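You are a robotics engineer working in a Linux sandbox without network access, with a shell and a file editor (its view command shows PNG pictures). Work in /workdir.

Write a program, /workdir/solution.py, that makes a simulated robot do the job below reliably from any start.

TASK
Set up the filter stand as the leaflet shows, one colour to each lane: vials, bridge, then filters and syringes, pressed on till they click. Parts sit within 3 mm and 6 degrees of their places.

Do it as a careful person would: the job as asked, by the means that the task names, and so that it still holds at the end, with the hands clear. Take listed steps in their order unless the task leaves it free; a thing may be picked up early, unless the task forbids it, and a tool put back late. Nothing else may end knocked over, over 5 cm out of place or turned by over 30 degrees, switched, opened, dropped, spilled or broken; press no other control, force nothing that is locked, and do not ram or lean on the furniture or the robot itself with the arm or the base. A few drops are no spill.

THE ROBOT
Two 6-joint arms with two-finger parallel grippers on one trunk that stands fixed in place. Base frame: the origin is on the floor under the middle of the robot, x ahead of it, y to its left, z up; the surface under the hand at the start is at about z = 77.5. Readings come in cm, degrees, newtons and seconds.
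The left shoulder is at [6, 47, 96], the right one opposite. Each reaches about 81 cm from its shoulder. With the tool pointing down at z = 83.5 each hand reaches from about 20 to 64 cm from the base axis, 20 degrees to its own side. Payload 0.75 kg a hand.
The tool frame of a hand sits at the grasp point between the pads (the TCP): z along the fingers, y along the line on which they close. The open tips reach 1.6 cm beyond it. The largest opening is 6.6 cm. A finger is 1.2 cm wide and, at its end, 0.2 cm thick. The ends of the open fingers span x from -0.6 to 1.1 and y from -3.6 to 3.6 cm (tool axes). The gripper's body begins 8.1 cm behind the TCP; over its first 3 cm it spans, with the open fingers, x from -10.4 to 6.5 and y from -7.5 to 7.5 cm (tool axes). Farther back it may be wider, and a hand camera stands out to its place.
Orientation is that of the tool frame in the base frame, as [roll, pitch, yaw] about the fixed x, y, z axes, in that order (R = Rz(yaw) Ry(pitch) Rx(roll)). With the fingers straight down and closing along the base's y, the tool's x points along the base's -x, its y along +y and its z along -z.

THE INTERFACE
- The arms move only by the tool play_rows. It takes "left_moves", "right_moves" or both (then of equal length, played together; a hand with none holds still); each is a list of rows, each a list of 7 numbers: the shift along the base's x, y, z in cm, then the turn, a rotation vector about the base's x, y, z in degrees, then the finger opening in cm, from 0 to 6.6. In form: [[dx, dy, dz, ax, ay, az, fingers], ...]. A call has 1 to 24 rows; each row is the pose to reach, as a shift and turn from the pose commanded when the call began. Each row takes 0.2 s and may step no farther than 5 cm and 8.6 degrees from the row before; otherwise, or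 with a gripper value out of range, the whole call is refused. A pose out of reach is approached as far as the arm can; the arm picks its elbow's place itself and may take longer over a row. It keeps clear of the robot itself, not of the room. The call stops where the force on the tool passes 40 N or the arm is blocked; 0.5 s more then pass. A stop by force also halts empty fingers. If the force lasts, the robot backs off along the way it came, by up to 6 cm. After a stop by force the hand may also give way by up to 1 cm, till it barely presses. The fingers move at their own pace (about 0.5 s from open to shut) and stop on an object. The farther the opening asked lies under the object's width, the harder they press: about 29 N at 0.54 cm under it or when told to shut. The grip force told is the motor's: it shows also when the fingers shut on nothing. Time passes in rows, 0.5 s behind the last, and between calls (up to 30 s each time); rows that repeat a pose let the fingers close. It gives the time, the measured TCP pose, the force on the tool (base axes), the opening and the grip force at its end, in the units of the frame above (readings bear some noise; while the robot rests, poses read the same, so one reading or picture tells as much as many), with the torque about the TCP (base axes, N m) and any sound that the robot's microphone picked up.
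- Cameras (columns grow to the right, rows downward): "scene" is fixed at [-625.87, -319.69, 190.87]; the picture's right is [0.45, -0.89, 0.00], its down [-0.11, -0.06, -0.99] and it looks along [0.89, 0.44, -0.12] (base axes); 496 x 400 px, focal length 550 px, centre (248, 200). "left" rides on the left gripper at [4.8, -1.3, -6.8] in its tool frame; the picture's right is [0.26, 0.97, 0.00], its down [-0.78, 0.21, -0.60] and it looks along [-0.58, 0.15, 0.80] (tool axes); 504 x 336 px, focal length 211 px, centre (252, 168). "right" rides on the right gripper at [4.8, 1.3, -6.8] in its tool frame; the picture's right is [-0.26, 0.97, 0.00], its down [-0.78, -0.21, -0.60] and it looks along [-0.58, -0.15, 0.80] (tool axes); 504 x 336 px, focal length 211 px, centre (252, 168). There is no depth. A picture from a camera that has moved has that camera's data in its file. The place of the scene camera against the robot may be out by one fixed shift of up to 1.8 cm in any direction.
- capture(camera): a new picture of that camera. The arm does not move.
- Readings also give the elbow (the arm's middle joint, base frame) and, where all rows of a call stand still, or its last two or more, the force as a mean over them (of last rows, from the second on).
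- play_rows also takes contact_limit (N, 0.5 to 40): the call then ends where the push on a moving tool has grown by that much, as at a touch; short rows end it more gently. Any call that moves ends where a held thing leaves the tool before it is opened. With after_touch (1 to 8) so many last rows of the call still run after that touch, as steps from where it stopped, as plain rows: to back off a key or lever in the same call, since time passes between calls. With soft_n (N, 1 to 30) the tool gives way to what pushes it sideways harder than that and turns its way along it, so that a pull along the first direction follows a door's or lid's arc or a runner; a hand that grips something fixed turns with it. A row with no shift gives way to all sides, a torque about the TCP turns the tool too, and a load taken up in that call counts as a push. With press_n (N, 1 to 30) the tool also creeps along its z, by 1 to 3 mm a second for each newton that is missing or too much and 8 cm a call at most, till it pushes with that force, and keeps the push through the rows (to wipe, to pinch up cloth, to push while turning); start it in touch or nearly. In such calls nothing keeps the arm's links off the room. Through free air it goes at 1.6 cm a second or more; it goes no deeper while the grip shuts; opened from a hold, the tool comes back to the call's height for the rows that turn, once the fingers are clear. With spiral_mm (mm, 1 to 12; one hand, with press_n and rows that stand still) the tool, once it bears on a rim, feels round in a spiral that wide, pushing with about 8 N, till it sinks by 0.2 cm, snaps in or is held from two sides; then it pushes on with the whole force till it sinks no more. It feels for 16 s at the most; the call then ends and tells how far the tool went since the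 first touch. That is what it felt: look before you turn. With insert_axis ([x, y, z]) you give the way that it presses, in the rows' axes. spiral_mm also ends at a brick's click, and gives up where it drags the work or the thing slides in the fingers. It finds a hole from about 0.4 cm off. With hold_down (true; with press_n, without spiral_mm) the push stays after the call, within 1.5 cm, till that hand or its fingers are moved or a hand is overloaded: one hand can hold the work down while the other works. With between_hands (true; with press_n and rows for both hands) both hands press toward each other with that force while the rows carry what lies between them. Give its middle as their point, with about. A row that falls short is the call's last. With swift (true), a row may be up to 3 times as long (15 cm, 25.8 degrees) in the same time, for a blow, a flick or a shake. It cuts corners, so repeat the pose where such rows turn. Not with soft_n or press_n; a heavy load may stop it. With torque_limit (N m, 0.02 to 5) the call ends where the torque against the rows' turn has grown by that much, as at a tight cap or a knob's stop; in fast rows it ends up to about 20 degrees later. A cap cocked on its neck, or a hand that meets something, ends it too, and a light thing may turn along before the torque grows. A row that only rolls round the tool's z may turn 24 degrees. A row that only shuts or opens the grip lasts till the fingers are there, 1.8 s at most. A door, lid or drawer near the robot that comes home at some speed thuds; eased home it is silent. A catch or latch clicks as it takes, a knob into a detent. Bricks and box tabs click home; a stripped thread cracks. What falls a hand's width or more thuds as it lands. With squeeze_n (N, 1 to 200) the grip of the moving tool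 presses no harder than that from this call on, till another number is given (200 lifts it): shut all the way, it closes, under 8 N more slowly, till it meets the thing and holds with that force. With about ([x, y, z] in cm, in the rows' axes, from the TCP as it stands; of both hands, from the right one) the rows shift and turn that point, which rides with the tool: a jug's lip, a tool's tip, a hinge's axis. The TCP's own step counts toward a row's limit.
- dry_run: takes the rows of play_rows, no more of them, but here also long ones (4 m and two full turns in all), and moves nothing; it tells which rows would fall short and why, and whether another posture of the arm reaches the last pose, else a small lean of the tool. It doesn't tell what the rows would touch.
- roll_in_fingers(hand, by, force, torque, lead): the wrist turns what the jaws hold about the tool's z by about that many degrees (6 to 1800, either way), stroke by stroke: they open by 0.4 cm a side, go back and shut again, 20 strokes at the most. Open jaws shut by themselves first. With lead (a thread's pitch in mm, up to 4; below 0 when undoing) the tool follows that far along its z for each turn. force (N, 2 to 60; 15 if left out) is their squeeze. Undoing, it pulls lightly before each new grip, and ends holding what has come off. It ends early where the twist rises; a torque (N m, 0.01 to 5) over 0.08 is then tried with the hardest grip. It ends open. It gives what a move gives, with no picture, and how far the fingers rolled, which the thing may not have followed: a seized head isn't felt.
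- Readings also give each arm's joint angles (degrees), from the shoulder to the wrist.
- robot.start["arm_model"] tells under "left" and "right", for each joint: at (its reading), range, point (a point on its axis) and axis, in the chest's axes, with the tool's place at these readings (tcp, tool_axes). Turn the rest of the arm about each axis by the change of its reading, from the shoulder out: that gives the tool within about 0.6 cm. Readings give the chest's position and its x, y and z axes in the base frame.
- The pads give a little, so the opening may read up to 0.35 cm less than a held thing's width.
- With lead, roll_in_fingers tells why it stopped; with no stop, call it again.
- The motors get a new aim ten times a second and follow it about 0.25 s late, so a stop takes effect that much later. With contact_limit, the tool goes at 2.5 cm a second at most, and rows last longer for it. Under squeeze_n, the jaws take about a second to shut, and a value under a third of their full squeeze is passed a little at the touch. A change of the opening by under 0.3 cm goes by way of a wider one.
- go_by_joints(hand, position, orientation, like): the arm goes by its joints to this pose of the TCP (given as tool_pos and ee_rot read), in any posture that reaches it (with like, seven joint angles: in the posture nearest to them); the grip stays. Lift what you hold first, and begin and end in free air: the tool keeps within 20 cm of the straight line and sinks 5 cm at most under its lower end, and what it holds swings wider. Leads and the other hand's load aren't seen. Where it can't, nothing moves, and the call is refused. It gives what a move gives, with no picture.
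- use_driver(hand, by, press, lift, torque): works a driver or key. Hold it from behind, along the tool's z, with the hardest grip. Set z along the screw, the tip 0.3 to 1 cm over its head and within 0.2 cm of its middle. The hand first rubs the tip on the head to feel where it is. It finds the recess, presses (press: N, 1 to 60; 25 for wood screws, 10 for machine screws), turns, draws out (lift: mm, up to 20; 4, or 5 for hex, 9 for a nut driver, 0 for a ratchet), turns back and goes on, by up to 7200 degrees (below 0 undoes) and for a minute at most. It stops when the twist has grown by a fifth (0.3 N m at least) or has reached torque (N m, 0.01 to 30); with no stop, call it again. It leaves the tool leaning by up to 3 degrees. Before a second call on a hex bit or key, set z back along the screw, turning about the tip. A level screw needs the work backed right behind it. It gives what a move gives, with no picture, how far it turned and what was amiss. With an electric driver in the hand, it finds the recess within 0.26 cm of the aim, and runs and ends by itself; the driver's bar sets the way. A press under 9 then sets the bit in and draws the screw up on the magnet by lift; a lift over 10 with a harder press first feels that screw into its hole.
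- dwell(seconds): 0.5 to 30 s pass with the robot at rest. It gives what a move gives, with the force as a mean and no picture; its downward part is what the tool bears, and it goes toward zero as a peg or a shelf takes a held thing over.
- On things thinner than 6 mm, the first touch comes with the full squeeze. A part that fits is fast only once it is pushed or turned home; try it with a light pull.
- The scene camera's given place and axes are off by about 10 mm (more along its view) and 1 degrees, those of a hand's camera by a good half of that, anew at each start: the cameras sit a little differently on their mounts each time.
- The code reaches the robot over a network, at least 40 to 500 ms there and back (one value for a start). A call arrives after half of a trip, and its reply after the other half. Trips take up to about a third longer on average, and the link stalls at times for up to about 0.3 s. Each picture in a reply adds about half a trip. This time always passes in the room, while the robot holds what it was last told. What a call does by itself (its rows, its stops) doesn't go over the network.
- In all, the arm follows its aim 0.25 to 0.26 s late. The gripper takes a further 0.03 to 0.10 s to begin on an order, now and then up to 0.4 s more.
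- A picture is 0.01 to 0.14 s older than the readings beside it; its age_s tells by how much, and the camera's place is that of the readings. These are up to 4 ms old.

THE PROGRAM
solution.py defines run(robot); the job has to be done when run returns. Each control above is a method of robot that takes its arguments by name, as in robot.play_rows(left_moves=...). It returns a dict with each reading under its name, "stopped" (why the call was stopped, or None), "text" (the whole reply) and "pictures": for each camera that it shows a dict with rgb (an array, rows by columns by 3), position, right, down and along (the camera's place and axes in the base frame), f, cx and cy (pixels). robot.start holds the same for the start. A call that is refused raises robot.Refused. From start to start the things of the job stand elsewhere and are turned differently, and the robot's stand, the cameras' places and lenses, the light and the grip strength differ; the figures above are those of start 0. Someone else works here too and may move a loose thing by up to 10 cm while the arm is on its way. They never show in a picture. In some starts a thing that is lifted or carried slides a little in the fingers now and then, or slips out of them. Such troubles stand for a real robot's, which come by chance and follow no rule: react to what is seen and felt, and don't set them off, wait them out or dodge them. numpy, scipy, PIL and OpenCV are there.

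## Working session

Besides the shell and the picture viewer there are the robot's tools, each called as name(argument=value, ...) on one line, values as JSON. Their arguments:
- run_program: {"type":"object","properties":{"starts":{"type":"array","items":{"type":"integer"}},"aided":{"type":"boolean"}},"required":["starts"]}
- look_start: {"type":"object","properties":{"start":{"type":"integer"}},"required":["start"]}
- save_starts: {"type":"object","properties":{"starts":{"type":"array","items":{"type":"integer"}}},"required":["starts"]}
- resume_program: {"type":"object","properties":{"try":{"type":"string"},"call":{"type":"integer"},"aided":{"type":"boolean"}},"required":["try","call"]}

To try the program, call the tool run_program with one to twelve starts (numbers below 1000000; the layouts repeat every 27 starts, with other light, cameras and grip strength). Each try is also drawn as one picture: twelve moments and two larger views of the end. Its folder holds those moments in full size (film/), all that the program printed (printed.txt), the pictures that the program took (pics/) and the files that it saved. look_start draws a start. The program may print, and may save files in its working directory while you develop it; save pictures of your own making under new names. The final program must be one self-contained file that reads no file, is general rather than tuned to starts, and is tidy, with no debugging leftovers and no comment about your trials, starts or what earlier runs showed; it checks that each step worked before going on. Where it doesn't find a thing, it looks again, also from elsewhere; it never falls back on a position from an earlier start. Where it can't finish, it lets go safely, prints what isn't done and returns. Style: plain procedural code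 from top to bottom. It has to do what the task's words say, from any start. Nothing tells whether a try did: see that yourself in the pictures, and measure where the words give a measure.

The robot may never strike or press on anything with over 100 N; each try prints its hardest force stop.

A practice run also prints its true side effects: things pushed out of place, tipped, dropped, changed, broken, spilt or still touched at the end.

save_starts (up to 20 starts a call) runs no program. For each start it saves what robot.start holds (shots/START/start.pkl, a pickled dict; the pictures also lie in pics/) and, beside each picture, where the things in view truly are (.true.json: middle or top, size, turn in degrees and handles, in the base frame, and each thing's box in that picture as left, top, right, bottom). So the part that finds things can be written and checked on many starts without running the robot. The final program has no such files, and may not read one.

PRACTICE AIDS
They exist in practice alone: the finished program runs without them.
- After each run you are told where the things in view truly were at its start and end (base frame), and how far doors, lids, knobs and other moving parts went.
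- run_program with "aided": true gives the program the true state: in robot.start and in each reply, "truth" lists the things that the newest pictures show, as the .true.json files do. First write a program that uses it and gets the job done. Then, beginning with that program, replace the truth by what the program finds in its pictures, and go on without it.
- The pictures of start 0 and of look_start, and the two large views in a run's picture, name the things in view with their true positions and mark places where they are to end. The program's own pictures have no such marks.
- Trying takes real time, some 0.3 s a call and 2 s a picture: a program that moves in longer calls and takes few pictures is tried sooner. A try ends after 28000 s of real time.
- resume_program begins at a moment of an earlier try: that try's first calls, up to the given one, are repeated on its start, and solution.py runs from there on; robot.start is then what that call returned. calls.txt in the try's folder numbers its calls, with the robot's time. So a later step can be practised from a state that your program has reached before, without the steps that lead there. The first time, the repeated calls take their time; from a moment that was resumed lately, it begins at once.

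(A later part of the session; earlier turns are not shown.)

run_program(starts=[283,284,285,286,287,288,289,290,291,292,293,294])

```text
start 283: the program ran to its end; ended at 730 s after 426 calls; force stops 0; side effects: none; picture: runs/055_start283/film.png
truly, at the start (base frame, cm): filter stand middle [51.4, 1.8, 82.5], turned 97.0 degrees; port bridge middle [38.2, -12.5, 79.3], turned 79.0 degrees; collecting vial middle [39.7, 12.9, 80.3], turned -41.0 degrees; collecting vial middle [54.8, 18.6, 80.3], turned 82.0 degrees; collecting vial middle [63.2, 33.4, 80.7], turned 64.0 degrees; sample syringe middle [63.8, -27.0, 84.4], turned -120.0 degrees; sample syringe middle [66.4, -22.5, 84.4], turned -120.0 degrees; monitor middle [59.4, -61.6, 95.5], turned -102.0 degrees
truly, at the end (base frame, cm): filter stand middle [51.4, 1.8, 82.5], turned 97.0 degrees; port bridge middle [51.4, 1.8, 86.4], turned 97.0 degrees; collecting vial middle [52.3, -5.7, 81.0], turned -13.0 degrees; collecting vial middle [51.7, -0.7, 81.0], turned -113.0 degrees; collecting vial middle [51.1, 4.2, 81.0], turned 62.0 degrees; collecting vial middle [50.4, 9.2, 81.0], turned 5.0 degrees; disc filter middle [52.4, -5.7, 88.9], turned -2.0 degrees; sample syringe middle [52.4, -5.7, 95.7], turned -91.0 degrees; disc filter middle [51.7, -0.7, 88.9], turned 30.0 degrees; sample syringe middle [51.7, -0.7, 95.7], turned -115.0 degrees; disc filter middle [51.1, 4.2, 88.9], turned -154.0 degrees; sample syringe middle [51.1, 4.2, 95.7], turned -106.0 degrees; disc filter middle [50.5, 9.2, 88.9], turned 22.0 degrees; sample syringe middle [50.5, 9.2, 95.7], turned -92.0 degrees; filter block middle [48.9, -27.2, 78.5], turned -95.0 degrees
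The filter stand is set up.
calls 427 cpu 42 heard ['snap', 'snap', 'snap', 'snap', 'snap, pop', 'snap', 'snap', 'snap', 'snap']

start 284: the program ran to its end; ended at 650 s after 404 calls; force stops 0; side effects: none; picture: runs/055_start284/film.png
truly, at the start (base frame, cm): filter stand middle [56.0, -0.2, 82.5], turned -82.0 degrees; port bridge middle [34.2, -3.1, 79.3], turned -110.0 degrees; collecting vial middle [40.0, 17.1, 80.3], turned -27.0 degrees; collecting vial middle [39.6, 34.7, 80.3], turned 49.0 degrees; collecting vial middle [46.2, 18.6, 80.3], turned 80.0 degrees; disc filter middle [34.5, -26.7, 79.9], turned -107.0 degrees; sample syringe middle [54.5, -37.3, 84.4], turned -97.0 degrees; disc filter middle [31.5, -36.6, 79.9], turned -107.0 degrees; sample syringe middle [55.1, -32.1, 84.4], turned -97.0 degrees; disc filter middle [35.9, -21.7, 79.9], turned -107.0 degrees; sample syringe middle [56.3, -21.8, 84.4], turned -97.0 degrees; disc filter middle [33.0, -31.7, 79.9], turned -107.0 degrees; sample syringe middle [55.7, -27.0, 84.4], turned -97.0 degrees; filter block middle [33.7, -29.2, 78.5], turned -107.0 degrees; syringe block middle [55.5, -29.5, 79.9], turned -97.0 degrees; vial tray middle [55.1, 25.2, 78.1], turned -91.0 degrees
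truly, at the end (base frame, cm): filter stand middle [56.0, -0.2, 82.5], turned -82.0 degrees; port bridge middle [56.0, -0.2, 86.4], turned -82.0 degrees; collecting vial middle [54.9, 7.2, 81.0], turned 179.0 degrees; collecting vial middle [55.6, 2.3, 81.0], turned 129.0 degrees; collecting vial middle [56.4, -2.7, 81.0], turned -174.0 degrees; collecting vial middle [57.1, -7.6, 81.0], turned 26.0 degrees; disc filter middle [54.9, 7.2, 88.9], turned -8.0 degrees; sample syringe middle [54.9, 7.2, 95.7], turned -38.0 degrees; disc filter middle [55.6, 2.3, 88.9], turned -143.0 degrees; sample syringe middle [55.6, 2.3, 95.7], turned -46.0 degrees; disc filter middle [56.4, -2.7, 88.9], turned -160.0 degrees; sample syringe middle [56.4, -2.7, 95.7], turned -38.0 degrees; disc filter middle [57.1, -7.6, 88.9], turned -8.0 degrees; sample syringe middle [57.1, -7.6, 95.7], turned -6.0 degrees; filter block middle [33.7, -29.2, 78.5], turned -107.0 degrees; syringe block middle [55.5, -29.5, 79.9], turned -97.0 degrees
The filter stand is set up.
calls 405 cpu 51 heard ['snap', 'snap', 'snap', 'snap', 'snap', 'snap', 'snap', 'snap']

start 285: the program ran to its end; ended at 758 s after 450 calls; force stops 0; side effects: none; picture: runs/055_start285/film.png
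truly, at the start (base frame, cm): filter stand middle [57.1, -2.7, 82.5], turned 70.0 degrees; port bridge middle [40.0, 3.0, 79.3], turned 77.0 degrees; collecting vial middle [54.1, 16.3, 80.3], turned 119.0 degrees; collecting vial middle [32.3, 26.0, 80.3], turned -14.0 degrees; collecting vial middle [31.2, 33.0, 80.3], turned 81.0 degrees; collecting vial middle [31.3, 14.1, 80.3], turned -179.0 degrees; disc filter middle [42.8, -27.6, 79.9], turned -95.0 degrees; sample syringe middle [60.1, -38.7, 84.4], turned -84.0 degrees; disc filter middle [41.8, -38.0, 79.9], turned -95.0 degrees; sample syringe middle [59.6, -33.5, 84.4], turned -84.0 degrees; disc filter middle [43.3, -22.4, 79.9], turned -95.0 degrees; sample syringe middle [58.5, -23.2, 84.4], turned -84.0 degrees; disc filter middle [42.3, -32.8, 79.9], turned -95.0 degrees; sample syringe middle [59.0, -28.4, 84.4], turned -84.0 degrees; filter block middle [42.5, -30.2, 78.5], turned -95.0 degrees; syringe block middle [59.3, -30.9, 79.9], turned -84.0 degrees
truly, at the end (base frame, cm): filter stand middle [57.1, -2.7, 82.5], turned 70.0 degrees; port bridge middle [57.1, -2.7, 86.4], turned 70.0 degrees; collecting vial middle [54.6, -9.8, 81.0], turned 121.0 degrees; collecting vial middle [56.2, -5.1, 81.0], turned -107.0 degrees; collecting vial middle [57.9, -0.3, 81.0], turned -172.0 degrees; collecting vial middle [59.6, 4.3, 81.0], turned 127.0 degrees; disc filter middle [54.5, -9.7, 88.9], turned 171.0 degrees; sample syringe middle [54.5, -9.7, 95.7], turned 31.0 degrees; disc filter middle [56.2, -5.0, 88.9], turned 3.0 degrees; sample syringe middle [56.2, -5.0, 95.7], turned 7.0 degrees; disc filter middle [57.9, -0.3, 88.9], turned 11.0 degrees; sample syringe middle [57.9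, -0.3, 95.7], turned -57.0 degrees; disc filter middle [59.6, 4.4, 88.9], turned -11.0 degrees; sample syringe middle [59.6, 4.4, 95.7], turned -39.0 degrees; filter block middle [42.5, -30.1, 78.5], turned -95.0 degrees; vial tray middle [49.0, 27.0, 78.1], turned -90.0 degrees
The filter stand is set up.
calls 451 cpu 59 heard ['snap', 'snap', 'snap', 'snap', 'snap, pop', 'snap', 'snap', 'snap', 'snap', 'pop', 'snap']

start 286: the program ran to its end; ended at 623 s after 393 calls; force stops 0; side effects: none; picture: runs/055_start286/film.png
truly, at the start (base frame, cm): filter stand middle [54.6, -0.9, 82.5], turned 100.0 degrees; port bridge middle [42.6, -3.8, 79.3], turned 97.0 degrees; collecting vial middle [32.1, 16.6, 80.3], turned 29.0 degrees; collecting vial middle [45.8, 34.6, 80.3], turned -57.0 degrees; collecting vial middle [57.0, 19.2, 80.7], turned 27.0 degrees; disc filter middle [49.2, -31.5, 79.9], turned -108.0 degrees; sample syringe middle [68.4, -36.7, 84.4], turned -77.0 degrees; disc filter middle [46.0, -41.4, 79.9], turned -108.0 degrees; sample syringe middle [67.2, -31.7, 84.4], turned -77.0 degrees; disc filter middle [50.8, -26.5, 79.9], turned -108.0 degrees; sample syringe middle [64.8, -21.5, 84.4], turned -77.0 degrees; disc filter middle [47.6, -36.4, 79.9], turned -108.0 degrees; sample syringe middle [66.0, -26.6, 84.4], turned -77.0 degrees; filter block middle [48.4, -34.0, 78.5], turned -108.0 degrees; vial tray middle [54.3, 23.9, 78.1], turned -89.0 degrees; syringe block middle [66.6, -29.1, 79.9], turned -77.0 degrees
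truly, at the end (base frame, cm): filter stand middle [54.6, -0.9, 82.5], turned 100.0 degrees; port bridge middle [54.6, -0.9, 86.4], turned 100.0 degrees; collecting vial middle [55.9, -8.3, 81.0], turned -130.0 degrees; collecting vial middle [55.1, -3.4, 81.0], turned -28.0 degrees; collecting vial middle [54.1, 1.6, 81.0], turned -177.0 degrees; collecting vial middle [53.3, 6.4, 81.0], turned -13.0 degrees; disc filter middle [55.9, -8.3, 88.9], turned -3.0 degrees; sample syringe middle [55.9, -8.3, 95.7], turned -28.0 degrees; disc filter middle [55.0, -3.3, 88.9], turned 28.0 degrees; sample syringe middle [55.0, -3.3, 95.7], turned -45.0 degrees; disc filter middle [54.1, 1.6, 88.9], turned 12.0 degrees; sample syringe middle [54.1, 1.6, 95.7], turned -124.0 degrees; disc filter middle [53.3, 6.5, 88.9], turned 12.0 degrees; sample syringe middle [53.3, 6.5, 95.7], turned -85.0 degrees; filter block middle [48.3, -34.0, 78.5], turned -108.0 degrees
The filter stand is set up.
calls 394 cpu 50 heard ['snap', 'snap', 'snap', 'snap', 'snap', 'snap', 'snap', 'snap']

start 287: the simulator could not run this start; take another

start 288: the program ran to its end; ended at 779 s after 481 calls; force stops 0; side effects: none; picture: runs/055_start288/film.png
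truly, at the start (base frame, cm): filter stand middle [43.9, 25.9, 82.5], turned -85.0 degrees; port bridge middle [31.9, 40.4, 79.3], turned -90.0 degrees; collecting vial middle [57.4, 22.6, 80.3], turned -86.0 degrees; collecting vial middle [55.8, 31.2, 80.3], turned 34.0 degrees; collecting vial middle [32.0, 19.5, 80.3], turned -45.0 degrees; collecting vial middle [61.2, 33.5, 80.3], turned -75.0 degrees; disc filter middle [33.4, -5.3, 79.9], turned -73.0 degrees; sample syringe middle [53.2, -11.8, 84.4], turned -70.0 degrees; disc filter middle [36.4, -15.3, 79.9], turned -73.0 degrees; sample syringe middle [51.3, -6.9, 84.4], turned -70.0 degrees; disc filter middle [31.8, -0.3, 79.9], turned -73.0 degrees; sample syringe middle [47.7, 2.8, 84.4], turned -70.0 degrees; disc filter middle [34.9, -10.3, 79.9], turned -73.0 degrees; sample syringe middle [49.5, -2.0, 84.4], turned -70.0 degrees; filter block middle [34.1, -7.8, 78.5], turned -73.0 degrees; syringe block middle [50.4, -4.5, 79.9], turned -70.0 degrees
truly, at the end (base frame, cm): filter stand middle [43.9, 25.9, 82.5], turned -85.0 degrees; port bridge middle [43.8, 25.9, 86.4], turned -85.0 degrees; collecting vial middle [44.1, 23.4, 81.0], turned 98.0 degrees; collecting vial middle [44.6, 18.4, 81.0], turned -180.0 degrees; disc filter middle [43.1, 33.4, 88.9], turned -49.0 degrees; sample syringe middle [43.1, 33.4, 95.7], turned -150.0 degrees; disc filter middle [43.6, 28.4, 88.9], turned 48.0 degrees; sample syringe middle [43.6, 28.4, 95.7], turned -178.0 degrees; disc filter middle [44.1, 23.4, 88.9], turned 53.0 degrees; sample syringe middle [44.1, 23.4, 95.7], turned 6.0 degrees; disc filter middle [44.6, 18.4, 88.9], turned -90.0 degrees; sample syringe middle [44.6, 18.4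, 95.7], turned -6.0 degrees; monitor middle [49.4, -41.6, 95.5], turned -102.0 degrees; filter block middle [34.1, -7.8, 78.5], turned -73.0 degrees; vial tray middle [44.0, 52.0, 78.1], turned -90.0 degrees
The filter stand is set up.
calls 482 cpu 44 heard ['snap', 'snap', 'snap', 'snap', 'snap, pop', 'snap', 'snap, pop', 'snap', 'snap', 'snap']

start 289: the program ran to its end; ended at 798 s after 431 calls; force stops 0; side effects: none; picture: runs/055_start289/film.png
truly, at the start (base frame, cm): filter stand middle [52.4, -5.6, 82.5], turned 97.0 degrees; port bridge middle [40.2, -3.9, 79.3], turned 78.0 degrees; collecting vial middle [65.0, 1.7, 80.3], turned -98.0 degrees; collecting vial middle [35.3, 12.3, 80.3], turned -163.0 degrees; collecting vial middle [37.3, 18.2, 80.3], turned 40.0 degrees; collecting vial middle [61.0, 13.3, 80.3], turned -93.0 degrees; disc filter middle [42.1, -36.2, 79.9], turned -97.0 degrees; sample syringe middle [54.5, -43.7, 84.4], turned -121.0 degrees; disc filter middle [40.8, -46.5, 79.9], turned -97.0 degrees; sample syringe middle [57.2, -39.2, 84.4], turned -121.0 degrees; disc filter middle [42.8, -31.0, 79.9], turned -97.0 degrees; sample syringe middle [62.5, -30.3, 84.4], turned -121.0 degrees; disc filter middle [41.4, -41.4, 79.9], turned -97.0 degrees; sample syringe middle [59.8, -34.8, 84.4], turned -121.0 degrees; vial tray middle [49.0, 22.0, 78.1], turned -90.0 degrees; filter block middle [41.8, -38.8, 78.5], turned -97.0 degrees
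truly, at the end (base frame, cm): filter stand middle [52.4, -5.6, 82.5], turned 97.0 degrees; port bridge middle [52.4, -5.6, 86.4], turned 97.0 degrees; collecting vial middle [53.3, -13.1, 81.0], turned -140.0 degrees; collecting vial middle [52.7, -8.0, 81.0], turned 155.0 degrees; collecting vial middle [52.1, -3.0, 81.0], turned -106.0 degrees; collecting vial middle [51.5, 1.9, 81.0], turned -145.0 degrees; disc filter middle [53.3, -13.1, 88.9], turned -4.0 degrees; sample syringe middle [53.3, -13.1, 95.7], turned 28.0 degrees; disc filter middle [52.7, -8.1, 88.9], turned 12.0 degrees; sample syringe middle [52.7, -8.1, 95.7], turned 4.0 degrees; disc filter middle [52.1, -3.1, 88.9], turned 36.0 degrees; sample syringe middle [52.1, -3.1, 95.7], turned -20.0 degrees; disc filter middle [51.5, 1.8, 88.9], turned 20.0 degrees; sample syringe middle [51.5, 1.8, 95.7], turned -76.0 degrees; filter block middle [41.7, -38.8, 78.5], turned -97.0 degrees; vial tray middle [49.0, 22.0, 78.1], turned -90.0 degrees
The filter stand is set up.
calls 432 cpu 77 heard ['snap', 'snap', 'snap', 'snap', 'snap, pop', 'snap', 'snap', 'snap', 'snap']

start 290: the program ran to its end; ended at 754 s after 404 calls; force stops 0; side effects: none; picture: runs/055_start290/film.png
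truly, at the start (base frame, cm): filter stand middle [41.9, -5.3, 82.5], turned -98.0 degrees; port bridge middle [28.0, 1.3, 79.3], turned -78.0 degrees; collecting vial middle [58.6, -9.5, 80.3], turned -83.0 degrees; collecting vial middle [47.3, 20.0, 80.7], turned -138.0 degrees; collecting vial middle [56.1, 18.4, 80.3], turned 70.0 degrees; collecting vial middle [31.9, 23.9, 80.3], turned -66.0 degrees; disc filter middle [30.5, -37.6, 79.9], turned -114.0 degrees; sample syringe middle [54.9, -46.6, 84.4], turned -63.0 degrees; disc filter middle [26.3, -47.1, 79.9], turned -114.0 degrees; sample syringe middle [52.5, -42.0, 84.4], turned -63.0 degrees; disc filter middle [32.5, -32.8, 79.9], turned -114.0 degrees; sample syringe middle [47.8, -32.7, 84.4], turned -63.0 degrees; disc filter middle [28.4, -42.3, 79.9], turned -114.0 degrees; sample syringe middle [50.2, -37.3, 84.4], turned -63.0 degrees; syringe block middle [51.4, -39.6, 79.9], turned -63.0 degrees; filter block middle [29.4, -39.9, 78.5], turned -114.0 degrees
truly, at the end (base frame, cm): filter stand middle [41.9, -5.3, 82.5], turned -98.0 degrees; port bridge middle [41.9, -5.4, 86.4], turned -98.0 degrees; collecting vial middle [42.8, 2.1, 81.0], turned -47.0 degrees; collecting vial middle [42.3, -2.8, 81.0], turned -168.0 degrees; collecting vial middle [41.5, -7.7, 81.0], turned -45.0 degrees; collecting vial middle [41.0, -12.8, 81.0], turned 152.0 degrees; disc filter middle [42.9, 2.1, 88.9], turned -175.0 degrees; sample syringe middle [42.9, 2.1, 95.7], turned 12.0 degrees; disc filter middle [42.2, -2.9, 88.9], turned 1.0 degrees; sample syringe middle [42.2, -2.9, 95.7], turned 27.0 degrees; disc filter middle [41.6, -7.8, 88.9], turned -167.0 degrees; sample syringe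 middle [41.6, -7.8, 95.7], turned 156.0 degrees; disc filter middle [40.9, -12.8, 88.9], turned 169.0 degrees; sample syringe middle [40.9, -12.8, 95.7], turned 172.0 degrees; filter block middle [29.3, -39.9, 78.5], turned -114.0 degrees; vial tray middle [44.0, 17.0, 78.1], turned -90.0 degrees
The filter stand is set up.
calls 405 cpu 40 heard ['snap', 'snap', 'snap', 'snap', 'snap', 'snap', 'snap', 'snap']

start 291: the program ran to its end; ended at 762 s after 462 calls; force stops 0; side effects: none; picture: runs/055_start291/film.png
truly, at the start (base frame, cm): filter stand middle [47.2, 24.2, 82.5], turned -86.0 degrees; port bridge middle [31.4, 23.0, 79.3], turned -120.0 degrees; collecting vial middle [25.9, 46.2, 80.3], turned -73.0 degrees; collecting vial middle [65.5, 23.2, 80.3], turned 125.0 degrees; collecting vial middle [31.8, 38.8, 80.3], turned -92.0 degrees; collecting vial middle [45.1, 53.6, 80.7], turned -100.0 degrees; disc filter middle [37.8, -2.5, 79.9], turned -97.0 degrees; sample syringe middle [51.1, -12.2, 84.4], turned -83.0 degrees; disc filter middle [36.6, -12.9, 79.9], turned -97.0 degrees; sample syringe middle [50.5, -7.0, 84.4], turned -83.0 degrees; disc filter middle [38.4, 2.6, 79.9], turned -97.0 degrees; sample syringe middle [49.3, 3.3, 84.4], turned -83.0 degrees; disc filter middle [37.2, -7.7, 79.9], turned -97.0 degrees; sample syringe middle [49.9, -1.8, 84.4], turned -83.0 degrees; filter block middle [37.5, -5.1, 78.5], turned -97.0 degrees; syringe block middle [50.2, -4.4, 79.9], turned -83.0 degrees
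truly, at the end (base frame, cm): filter stand middle [47.2, 24.2, 82.5], turned -86.0 degrees; port bridge middle [47.1, 24.1, 86.4], turned -86.0 degrees; collecting vial middle [47.4, 21.7, 81.0], turned -23.0 degrees; collecting vial middle [47.7, 16.7, 81.0], turned -39.0 degrees; disc filter middle [46.7, 31.6, 88.9], turned -59.0 degrees; sample syringe middle [46.7, 31.6, 95.7], turned -167.0 degrees; disc filter middle [47.0, 26.6, 88.9], turned -163.0 degrees; sample syringe middle [47.0, 26.6, 95.7], turned 171.0 degrees; disc filter middle [47.3, 21.6, 88.9], turned -83.0 degrees; sample syringe middle [47.3, 21.6, 95.7], turned 161.0 degrees; disc filter middle [47.6, 16.6, 88.9], turned -84.0 degrees; sample syringe middle [47.6, 16.6, 95.7], turned -13.0 degrees; monitor middle [49.4, -41.6, 95.5], turned -102.0 degrees; filter block middle [37.4, -5.1, 78.5], turned -97.0 degrees
The filter stand is set up.
calls 463 cpu 45 heard ['snap', 'snap', 'snap', 'snap', 'snap, pop', 'snap', 'snap', 'snap', 'snap']

start 292: the program ran to its end; ended at 799 s after 458 calls; force stops 0; side effects: none; picture: runs/055_start292/film.png
truly, at the start (base frame, cm): filter stand middle [51.5, -2.0, 82.5], turned 164.0 degrees; port bridge middle [30.9, 5.3, 79.3], turned -88.0 degrees; collecting vial middle [58.6, 19.3, 80.3], turned 16.0 degrees; collecting vial middle [31.8, 22.7, 80.3], turned 97.0 degrees; collecting vial middle [51.9, 26.2, 80.7], turned 12.0 degrees; collecting vial middle [60.5, 25.4, 80.3], turned 164.0 degrees; disc filter middle [40.0, -25.1, 79.9], turned -108.0 degrees; sample syringe middle [56.1, -33.9, 84.4], turned -87.0 degrees; disc filter middle [36.8, -34.9, 79.9], turned -108.0 degrees; sample syringe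 middle [55.8, -28.7, 84.4], turned -87.0 degrees; disc filter middle [41.6, -20.1, 79.9], turned -108.0 degrees; sample syringe middle [55.3, -18.4, 84.4], turned -87.0 degrees; disc filter middle [38.4, -30.0, 79.9], turned -108.0 degrees; sample syringe middle [55.5, -23.5, 84.4], turned -87.0 degrees; vial tray middle [46.5, 26.2, 78.1], turned -97.0 degrees; filter block middle [39.2, -27.5, 78.5], turned -108.0 degrees
truly, at the end (base frame, cm): filter stand middle [51.5, -2.0, 82.5], turned 164.0 degrees; port bridge middle [51.5, -2.0, 86.4], turned 164.0 degrees; collecting vial middle [58.7, -4.1, 81.0], turned 56.0 degrees; collecting vial middle [53.9, -2.6, 81.0], turned -152.0 degrees; collecting vial middle [49.1, -1.2, 81.0], turned 52.0 degrees; disc filter middle [58.7, -4.0, 88.9], turned 9.0 degrees; sample syringe middle [58.7, -4.0, 95.7], turned 6.0 degrees; disc filter middle [53.9, -2.7, 88.9], turned -13.0 degrees; sample syringe middle [53.9, -2.7, 95.7], turned 32.0 degrees; disc filter middle [49.1, -1.3, 88.9], turned -12.0 degrees; sample syringe middle [49.1, -1.3, 95.7], turned -32.0 degrees; disc filter middle [44.3, 0.1, 88.9], turned 11.0 degrees; filter block middle [39.1, -27.6, 78.5], turned -108.0 degrees; syringe block middle [55.7, -26.1, 79.9], turned -87.0 degrees
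The filter stand is set up.
calls 459 cpu 43 heard ['snap', 'snap', 'snap', 'snap', 'snap', 'pop', 'snap', 'snap', 'snap', 'snap', 'pop', 'snap']

start 293: the program ran to its end; ended at 688 s after 411 calls; force stops 0; side effects: none; picture: runs/055_start293/film.png
truly, at the start (base frame, cm): filter stand middle [47.8, -1.9, 82.5], turned -93.0 degrees; port bridge middle [31.7, -2.7, 79.3], turned -90.0 degrees; collecting vial middle [56.5, 5.5, 80.3], turned 93.0 degrees; collecting vial middle [24.8, 10.5, 80.3], turned 43.0 degrees; collecting vial middle [31.3, 23.9, 80.3], turned 116.0 degrees; collecting vial middle [26.1, 33.5, 80.3], turned -126.0 degrees; disc filter middle [29.2, -32.5, 79.9], turned -73.0 degrees; sample syringe middle [55.1, -41.2, 84.4], turned -61.0 degrees; disc filter middle [32.2, -42.5, 79.9], turned -73.0 degrees; sample syringe middle [52.6, -36.6, 84.4], turned -61.0 degrees; sample syringe middle [47.5, -27.6, 84.4], turned -61.0 degrees; disc filter middle [30.7, -37.5, 79.9], turned -73.0 degrees; sample syringe middle [50.0, -32.1, 84.4], turned -61.0 degrees; filter block middle [29.9, -35.0, 78.5], turned -73.0 degrees; syringe block middle [51.3, -34.4, 79.9], turned -61.0 degrees; vial tray middle [44.0, 22.0, 78.1], turned -90.0 degrees
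truly, at the end (base frame, cm): filter stand middle [47.8, -1.9, 82.5], turned -93.0 degrees; port bridge middle [47.8, -1.8, 86.4], turned -93.0 degrees; collecting vial middle [47.6, -4.4, 81.0], turned -6.0 degrees; collecting vial middle [47.3, -9.4, 81.0], turned -79.0 degrees; disc filter middle [48.2, 5.7, 88.9], turned -171.0 degrees; sample syringe middle [48.2, 5.7, 95.7], turned 34.0 degrees; disc filter middle [47.9, 0.7, 88.9], turned 85.0 degrees; sample syringe middle [47.9, 0.7, 95.7], turned 33.0 degrees; disc filter middle [47.6, -4.3, 88.9], turned -171.0 degrees; sample syringe middle [47.6, -4.3, 95.7], turned 34.0 degrees; disc filter middle [47.4, -9.3, 88.9], turned -3.0 degrees; sample syringe middle [47.4, -9.3, 95.7], turned 97.0 degrees; filter block middle [29.9, -35.0, 78.5], turned -74.0 degrees; vial tray middle [44.0, 22.0, 78.1], turned -90.0 degrees; syringe block middle [51.3, -34.4, 79.9], turned -61.0 degrees
The filter stand is set up.
calls 412 cpu 47 heard ['snap', 'snap', 'snap', 'snap', 'snap', 'snap', 'snap, pop', 'snap', 'snap']

start 294: the program ran to its end; ended at 1287 s after 682 calls; force stops 19, the hardest at 54 N; side effects: none; picture: runs/055_start294/film.png
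truly, at the start (base frame, cm): filter stand middle [58.9, 21.8, 82.5], turned 87.0 degrees; port bridge middle [41.4, 20.1, 79.3], turned 92.0 degrees; collecting vial middle [30.9, 45.0, 80.3], turned 35.0 degrees; collecting vial middle [51.6, 60.5, 80.3], turned 8.0 degrees; disc filter middle [46.3, -8.3, 79.9], turned -117.0 degrees; sample syringe middle [63.2, -19.2, 84.4], turned -72.0 degrees; disc filter middle [41.6, -17.6, 79.9], turned -117.0 degrees; sample syringe middle [61.5, -14.3, 84.4], turned -72.0 degrees; disc filter middle [48.6, -3.7, 79.9], turned -117.0 degrees; sample syringe middle [58.3, -4.4, 84.4], turned -72.0 degrees; disc filter middle [44.0, -13.0, 79.9], turned -117.0 degrees; sample syringe middle [59.9, -9.3, 84.4], turned -72.0 degrees; filter block middle [45.1, -10.6, 78.5], turned -117.0 degrees; vial tray middle [49.0, 47.0, 78.1], turned -90.0 degrees; syringe block middle [60.7, -11.8, 79.9], turned -72.0 degrees; filter leaflet middle [81.7, 36.5, 90.8], turned -88.0 degrees
truly, at the end (base frame, cm): filter stand middle [47.4, 13.2, 82.5], turned 144.0 degrees; port bridge middle [47.4, 13.2, 86.4], turned 144.0 degrees; collecting vial middle [53.4, 8.7, 81.0], turned -83.0 degrees; collecting vial middle [49.4, 11.6, 81.0], turned -105.0 degrees; collecting vial middle [45.3, 14.6, 81.0], turned -31.0 degrees; collecting vial middle [41.4, 17.6, 81.0], turned 169.0 degrees; disc filter middle [46.3, -8.3, 79.9], turned -117.0 degrees; sample syringe middle [63.2, -19.2, 84.4], turned -72.0 degrees; disc filter middle [41.6, -17.6, 79.9], turned -117.0 degrees; sample syringe middle [61.5, -14.3, 84.4], turned -72.0 degrees; disc filter middle [48.6, -3.7, 79.9], turned -117.0 degrees; sample syringe middle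 [58.3, -4.4, 84.4], turned -72.0 degrees; disc filter middle [44.0, -13.0, 79.9], turned -117.0 degrees; sample syringe middle [59.9, -9.3, 84.4], turned -72.0 degrees; monitor middle [54.4, -46.6, 95.5], turned -102.0 degrees; filter block middle [45.1, -10.6, 78.5], turned -117.0 degrees
Not fitted: red vial, yellow vial, green vial, blue vial, bridge, red filter, yellow filter, green filter, blue filter, red syringe, yellow syringe, green syringe, blue syringe
calls 683 cpu 336 heard []
```

```bash
cd /workdir && ls runs | tail -15 && cat runs/055_start294/printed.txt | head -50 && cat dev/s.sh && wc -l src/*.py
```

```text
054_start260
054_start261
054_start262
054_start263
055_start283
055_start284
055_start285
055_start286
055_start288
055_start289
055_start290
055_start291
055_start292
055_start293
055_start294
Not fitted: red vial, yellow vial, green vial, blue vial, bridge, red filter, yellow filter, green filter, blue filter, red syringe, yellow syringe, green syringe, blue syringe
calls 683 cpu 336 heard []
#!/bin/bash
grep -v "plan_route\|best_order" /workdir/runs/*$1/trace.txt | awk -v a=$2 -v b=$3 '$1>=a && $1<=b' | grep -v "deliver -> None" | sed 's/  */ /g; s/look right/lr/; s/look left/ll/' | cut -c1-150| tr '\n' '|'; echo
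  168 src/a_kin.py
  217 src/b_shape.py
   93 src/c_fit.py
  152 src/d_move.py
  629 src/e_world.py
  350 src/f_plan.py
  410 src/g_job.py
 2019 total
```

```bash
cd /workdir && ls runs/055_start294 && dev/s.sh 055_start294 0 140 | cut -c1-220
```

```text
calls.txt
film
film.png
log.pkl
pics
printed.txt
solution.py
trace.txt
 0 survey -> | 32 deliver yellow vial| 32 plan left yellow vial at [33.38 29.21 77.48] tilt 35 az 76| 32 take left yellow vial| 34 ll yellow vial -> b rv yv| 36 ll yellow vial -> b rv yv| 38 ll yellow vial -> b rv yv| 42
```

```bash
cd /workdir && wc -l runs/055_start294/trace.txt && cut -c1-200 runs/055_start294/trace.txt | head -150
```

```text
468 runs/055_start294/trace.txt
  0 survey -> 
 32 deliver yellow vial
 32   plan left yellow vial at [33.38 29.21 77.48] tilt 35 az 76
 32  take left yellow vial
 34   look left yellow vial -> b rv yv
 36   look left yellow vial -> b rv yv
 38   look left yellow vial -> b rv yv
 42  take -> True
 42  fit_part left yellow vial
 43   look left stand -> s yv
 46   look left yellow vial -> s yv
 47   set_down left yellow vial 1.25
 47    lower left yellow vial 0.35 -> True
 63   set_down -> True
 65  fit_part -> True
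 65  look left yellow vial -> s yv
 66 deliver -> None
 66 deliver blue vial
 66   plan left blue vial at [61.73 57.06 77.3 ] tilt 20 az 12
 66  take left blue vial
 67   look left blue vial -> bv
 69   look left blue vial -> bv
 71   look left blue vial -> bv
 76  take -> True
 76  fit_part left blue vial
 77   look left stand -> s bv
 80   look left blue vial -> s bv
 81   set_down left blue vial 1.25
 81    lower left blue vial 0.35 -> True
 89   set_down -> True
 91  fit_part -> True
 91  look left blue vial -> s bv
 92 deliver -> None
 92 deliver green vial
 92   plan left green vial at [51.5  60.86 77.29] tilt 20 az 28
 92  take left green vial
 93   look left green vial -> gv
 95   look left green vial -> gv
 97   look left green vial -> gv
101  take -> True
101  fit_part left green vial
103   look left stand -> s yv gv gf! fb
106   look left green vial -> s gv
107   set_down left green vial 1.25
107    lower left green vial 0.35 -> True
114   set_down -> True
116  fit_part -> True
116  look left green vial -> s yv gv
117 deliver -> None
117 deliver red vial
117   plan left red vial at [30.77 45.29 77.49] tilt 20 az 108
117  take left red vial
119   look left red vial -> rv
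121   look left red vial -> rv
123   look left red vial -> rv
127  take -> True
127  fit_part left red vial
129   look left stand -> s rv rf yf gf bf fb
132   look left red vial -> s rv yv gf!
133   set_down left red vial 1.25
133    lower left red vial 0.35 -> True
145   set_down -> True
147  fit_part -> True
147  look left red vial -> s rv yv gf fb
148 deliver -> None
148 deliver bridge
148   plan left bridge at [41.29 20.34 77.51] tilt 20 az -88
148  take left bridge
149   look left bridge -> s b rv yv rf yf gf bf rs ys gs bs fb sb
151   look left bridge -> s b rv yv rf yf gf bf rs ys gs bs fb sb
153   look left bridge -> b rf yf gf bf rs ys gs bs fb sb
160  take -> True
160  fit_part left bridge
161    !! play_rows stopped in row 8 (left hand): the held thing left the tool; the commanded pose is now the measured one None 
161    travel FAILED left [52.02 25.15 92.38]
163   look left stand -> s b!
164  fit_part -> False
164  put_away left bridge
164   lay_down left bridge -> None
166  put_away -> None
167  look left -> 
169  look left -> s rv bv gf
171  look left -> s rv yv gv bv yf bf
173  look left -> s rv yv gv rf gf bf rs ys bs fb sb
175  look left -> s rv yv gv bv rf yf gf bf fb sb
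177  look left -> s gv bv
179  look left -> 
180 deliver -> None
180 search bridge
181  look left bridge -> 
183  look left bridge -> s rv bv gf
185  look left bridge -> s rv yv gv bv yf bf
187  look left bridge -> s rv yv gv rf gf bf ys bs fb sb
189  look left bridge -> s rv yv gv bv rf yf gf bf fb sb
191  look left bridge -> s gv bv
193  look left bridge -> 
194 search -> True
194 deliver bridge
194   plan left bridge at [45.85 21.57 77.49] tilt 20 az -81
194  take left bridge
195   look left bridge -> s b yv gv bv rf yf gf bf ys gs bs fb sb
197   look left bridge -> s b gv bv rf yf gf bf ys! gs bs fb sb
199   look left bridge -> b rf yf gf bf gs fb sb
204  take -> True
204  fit_part left bridge
205   look left stand -> s b ys gs bs sb
208    !! play_rows stopped in row 2 (left hand): the held thing left the tool; the commanded pose is now the measured one None 
208  fit_part -> False
208  put_away left bridge
208   lay_down left bridge -> None
210  put_away -> None
212  look left -> 
214  look left -> s rv bv gf
216  look left -> s rv yv gv bv yf bf
218  look left -> s rv yv gv rf gf bf ys bs fb sb
220  look left -> s rv yv gv bv rf yf gf bf fb sb
222  look left -> s gv bv
224  look left -> 
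225 deliver -> None
225 search bridge
226  look left bridge -> 
228  look left bridge -> s rv bv gf
230  look left bridge -> s rv yv gv bv yf bf
232  look left bridge -> s rv yv gv rf gf bf ys gs bs fb sb
234  look left bridge -> s rv yv gv bv rf yf gf bf fb sb
236  look left bridge -> s gv bv
238  look left bridge -> 
239 search -> True
239 deliver bridge
239   plan left bridge at [58.9  22.05 84.56] tilt 5 az -93
239  take left bridge
240   look left bridge -> s b rf gf gs bs sb
242   look left bridge -> s b rf gf gs bs fb sb
244   look left bridge -> s b rf gf bf gs fb sb
248  take -> True
248  fit_part left bridge
249    !! play_rows stopped in row 4 (left hand): the force on the tool passed its limit at 40 N (the readings are from after the stop); the commanded pose is now the measured one None 
249    travel FAILED left [34.58  4.94 81.91]
251    !! play_rows stopped in row 5 (left hand): the force on the tool passed its limit at 40 N (the readings are from after the stop); the commanded pose is now the measured one None 
251    travel FAILED left [34.58  4.94 81.91]
253    !! play_rows stopped in row 5 (left hand): the force on the tool passed its limit at 40 N (the readings are from after the stop); the commanded pose is now the measured one None 
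253    travel FAILED left [34.58  4.94 81.91]
255    !! play_rows stopped in row 4 (left hand): the force on the tool passed its limit at 40 N (the readings are from after the stop); the commanded pose is now the measured one None 
255    travel FAILED left [34.58  4.94 81.91]
257    !! play_rows stopped in row 4 (left hand): the force on the tool passed its limit at 40 N (the readings are from after the stop); the commanded pose is now the measured one None 
257    travel FAILED left [34.58  4.94 81.91]
259    !! play_rows stopped in row 5 (left hand): the force on the tool passed its limit at 40 N (the readings are from after the stop); the commanded pose is now the measured one None 
259    travel FAILED left [34.58  4.94 81.91]
259  fit_part -> False
259  put_away left bridge
```

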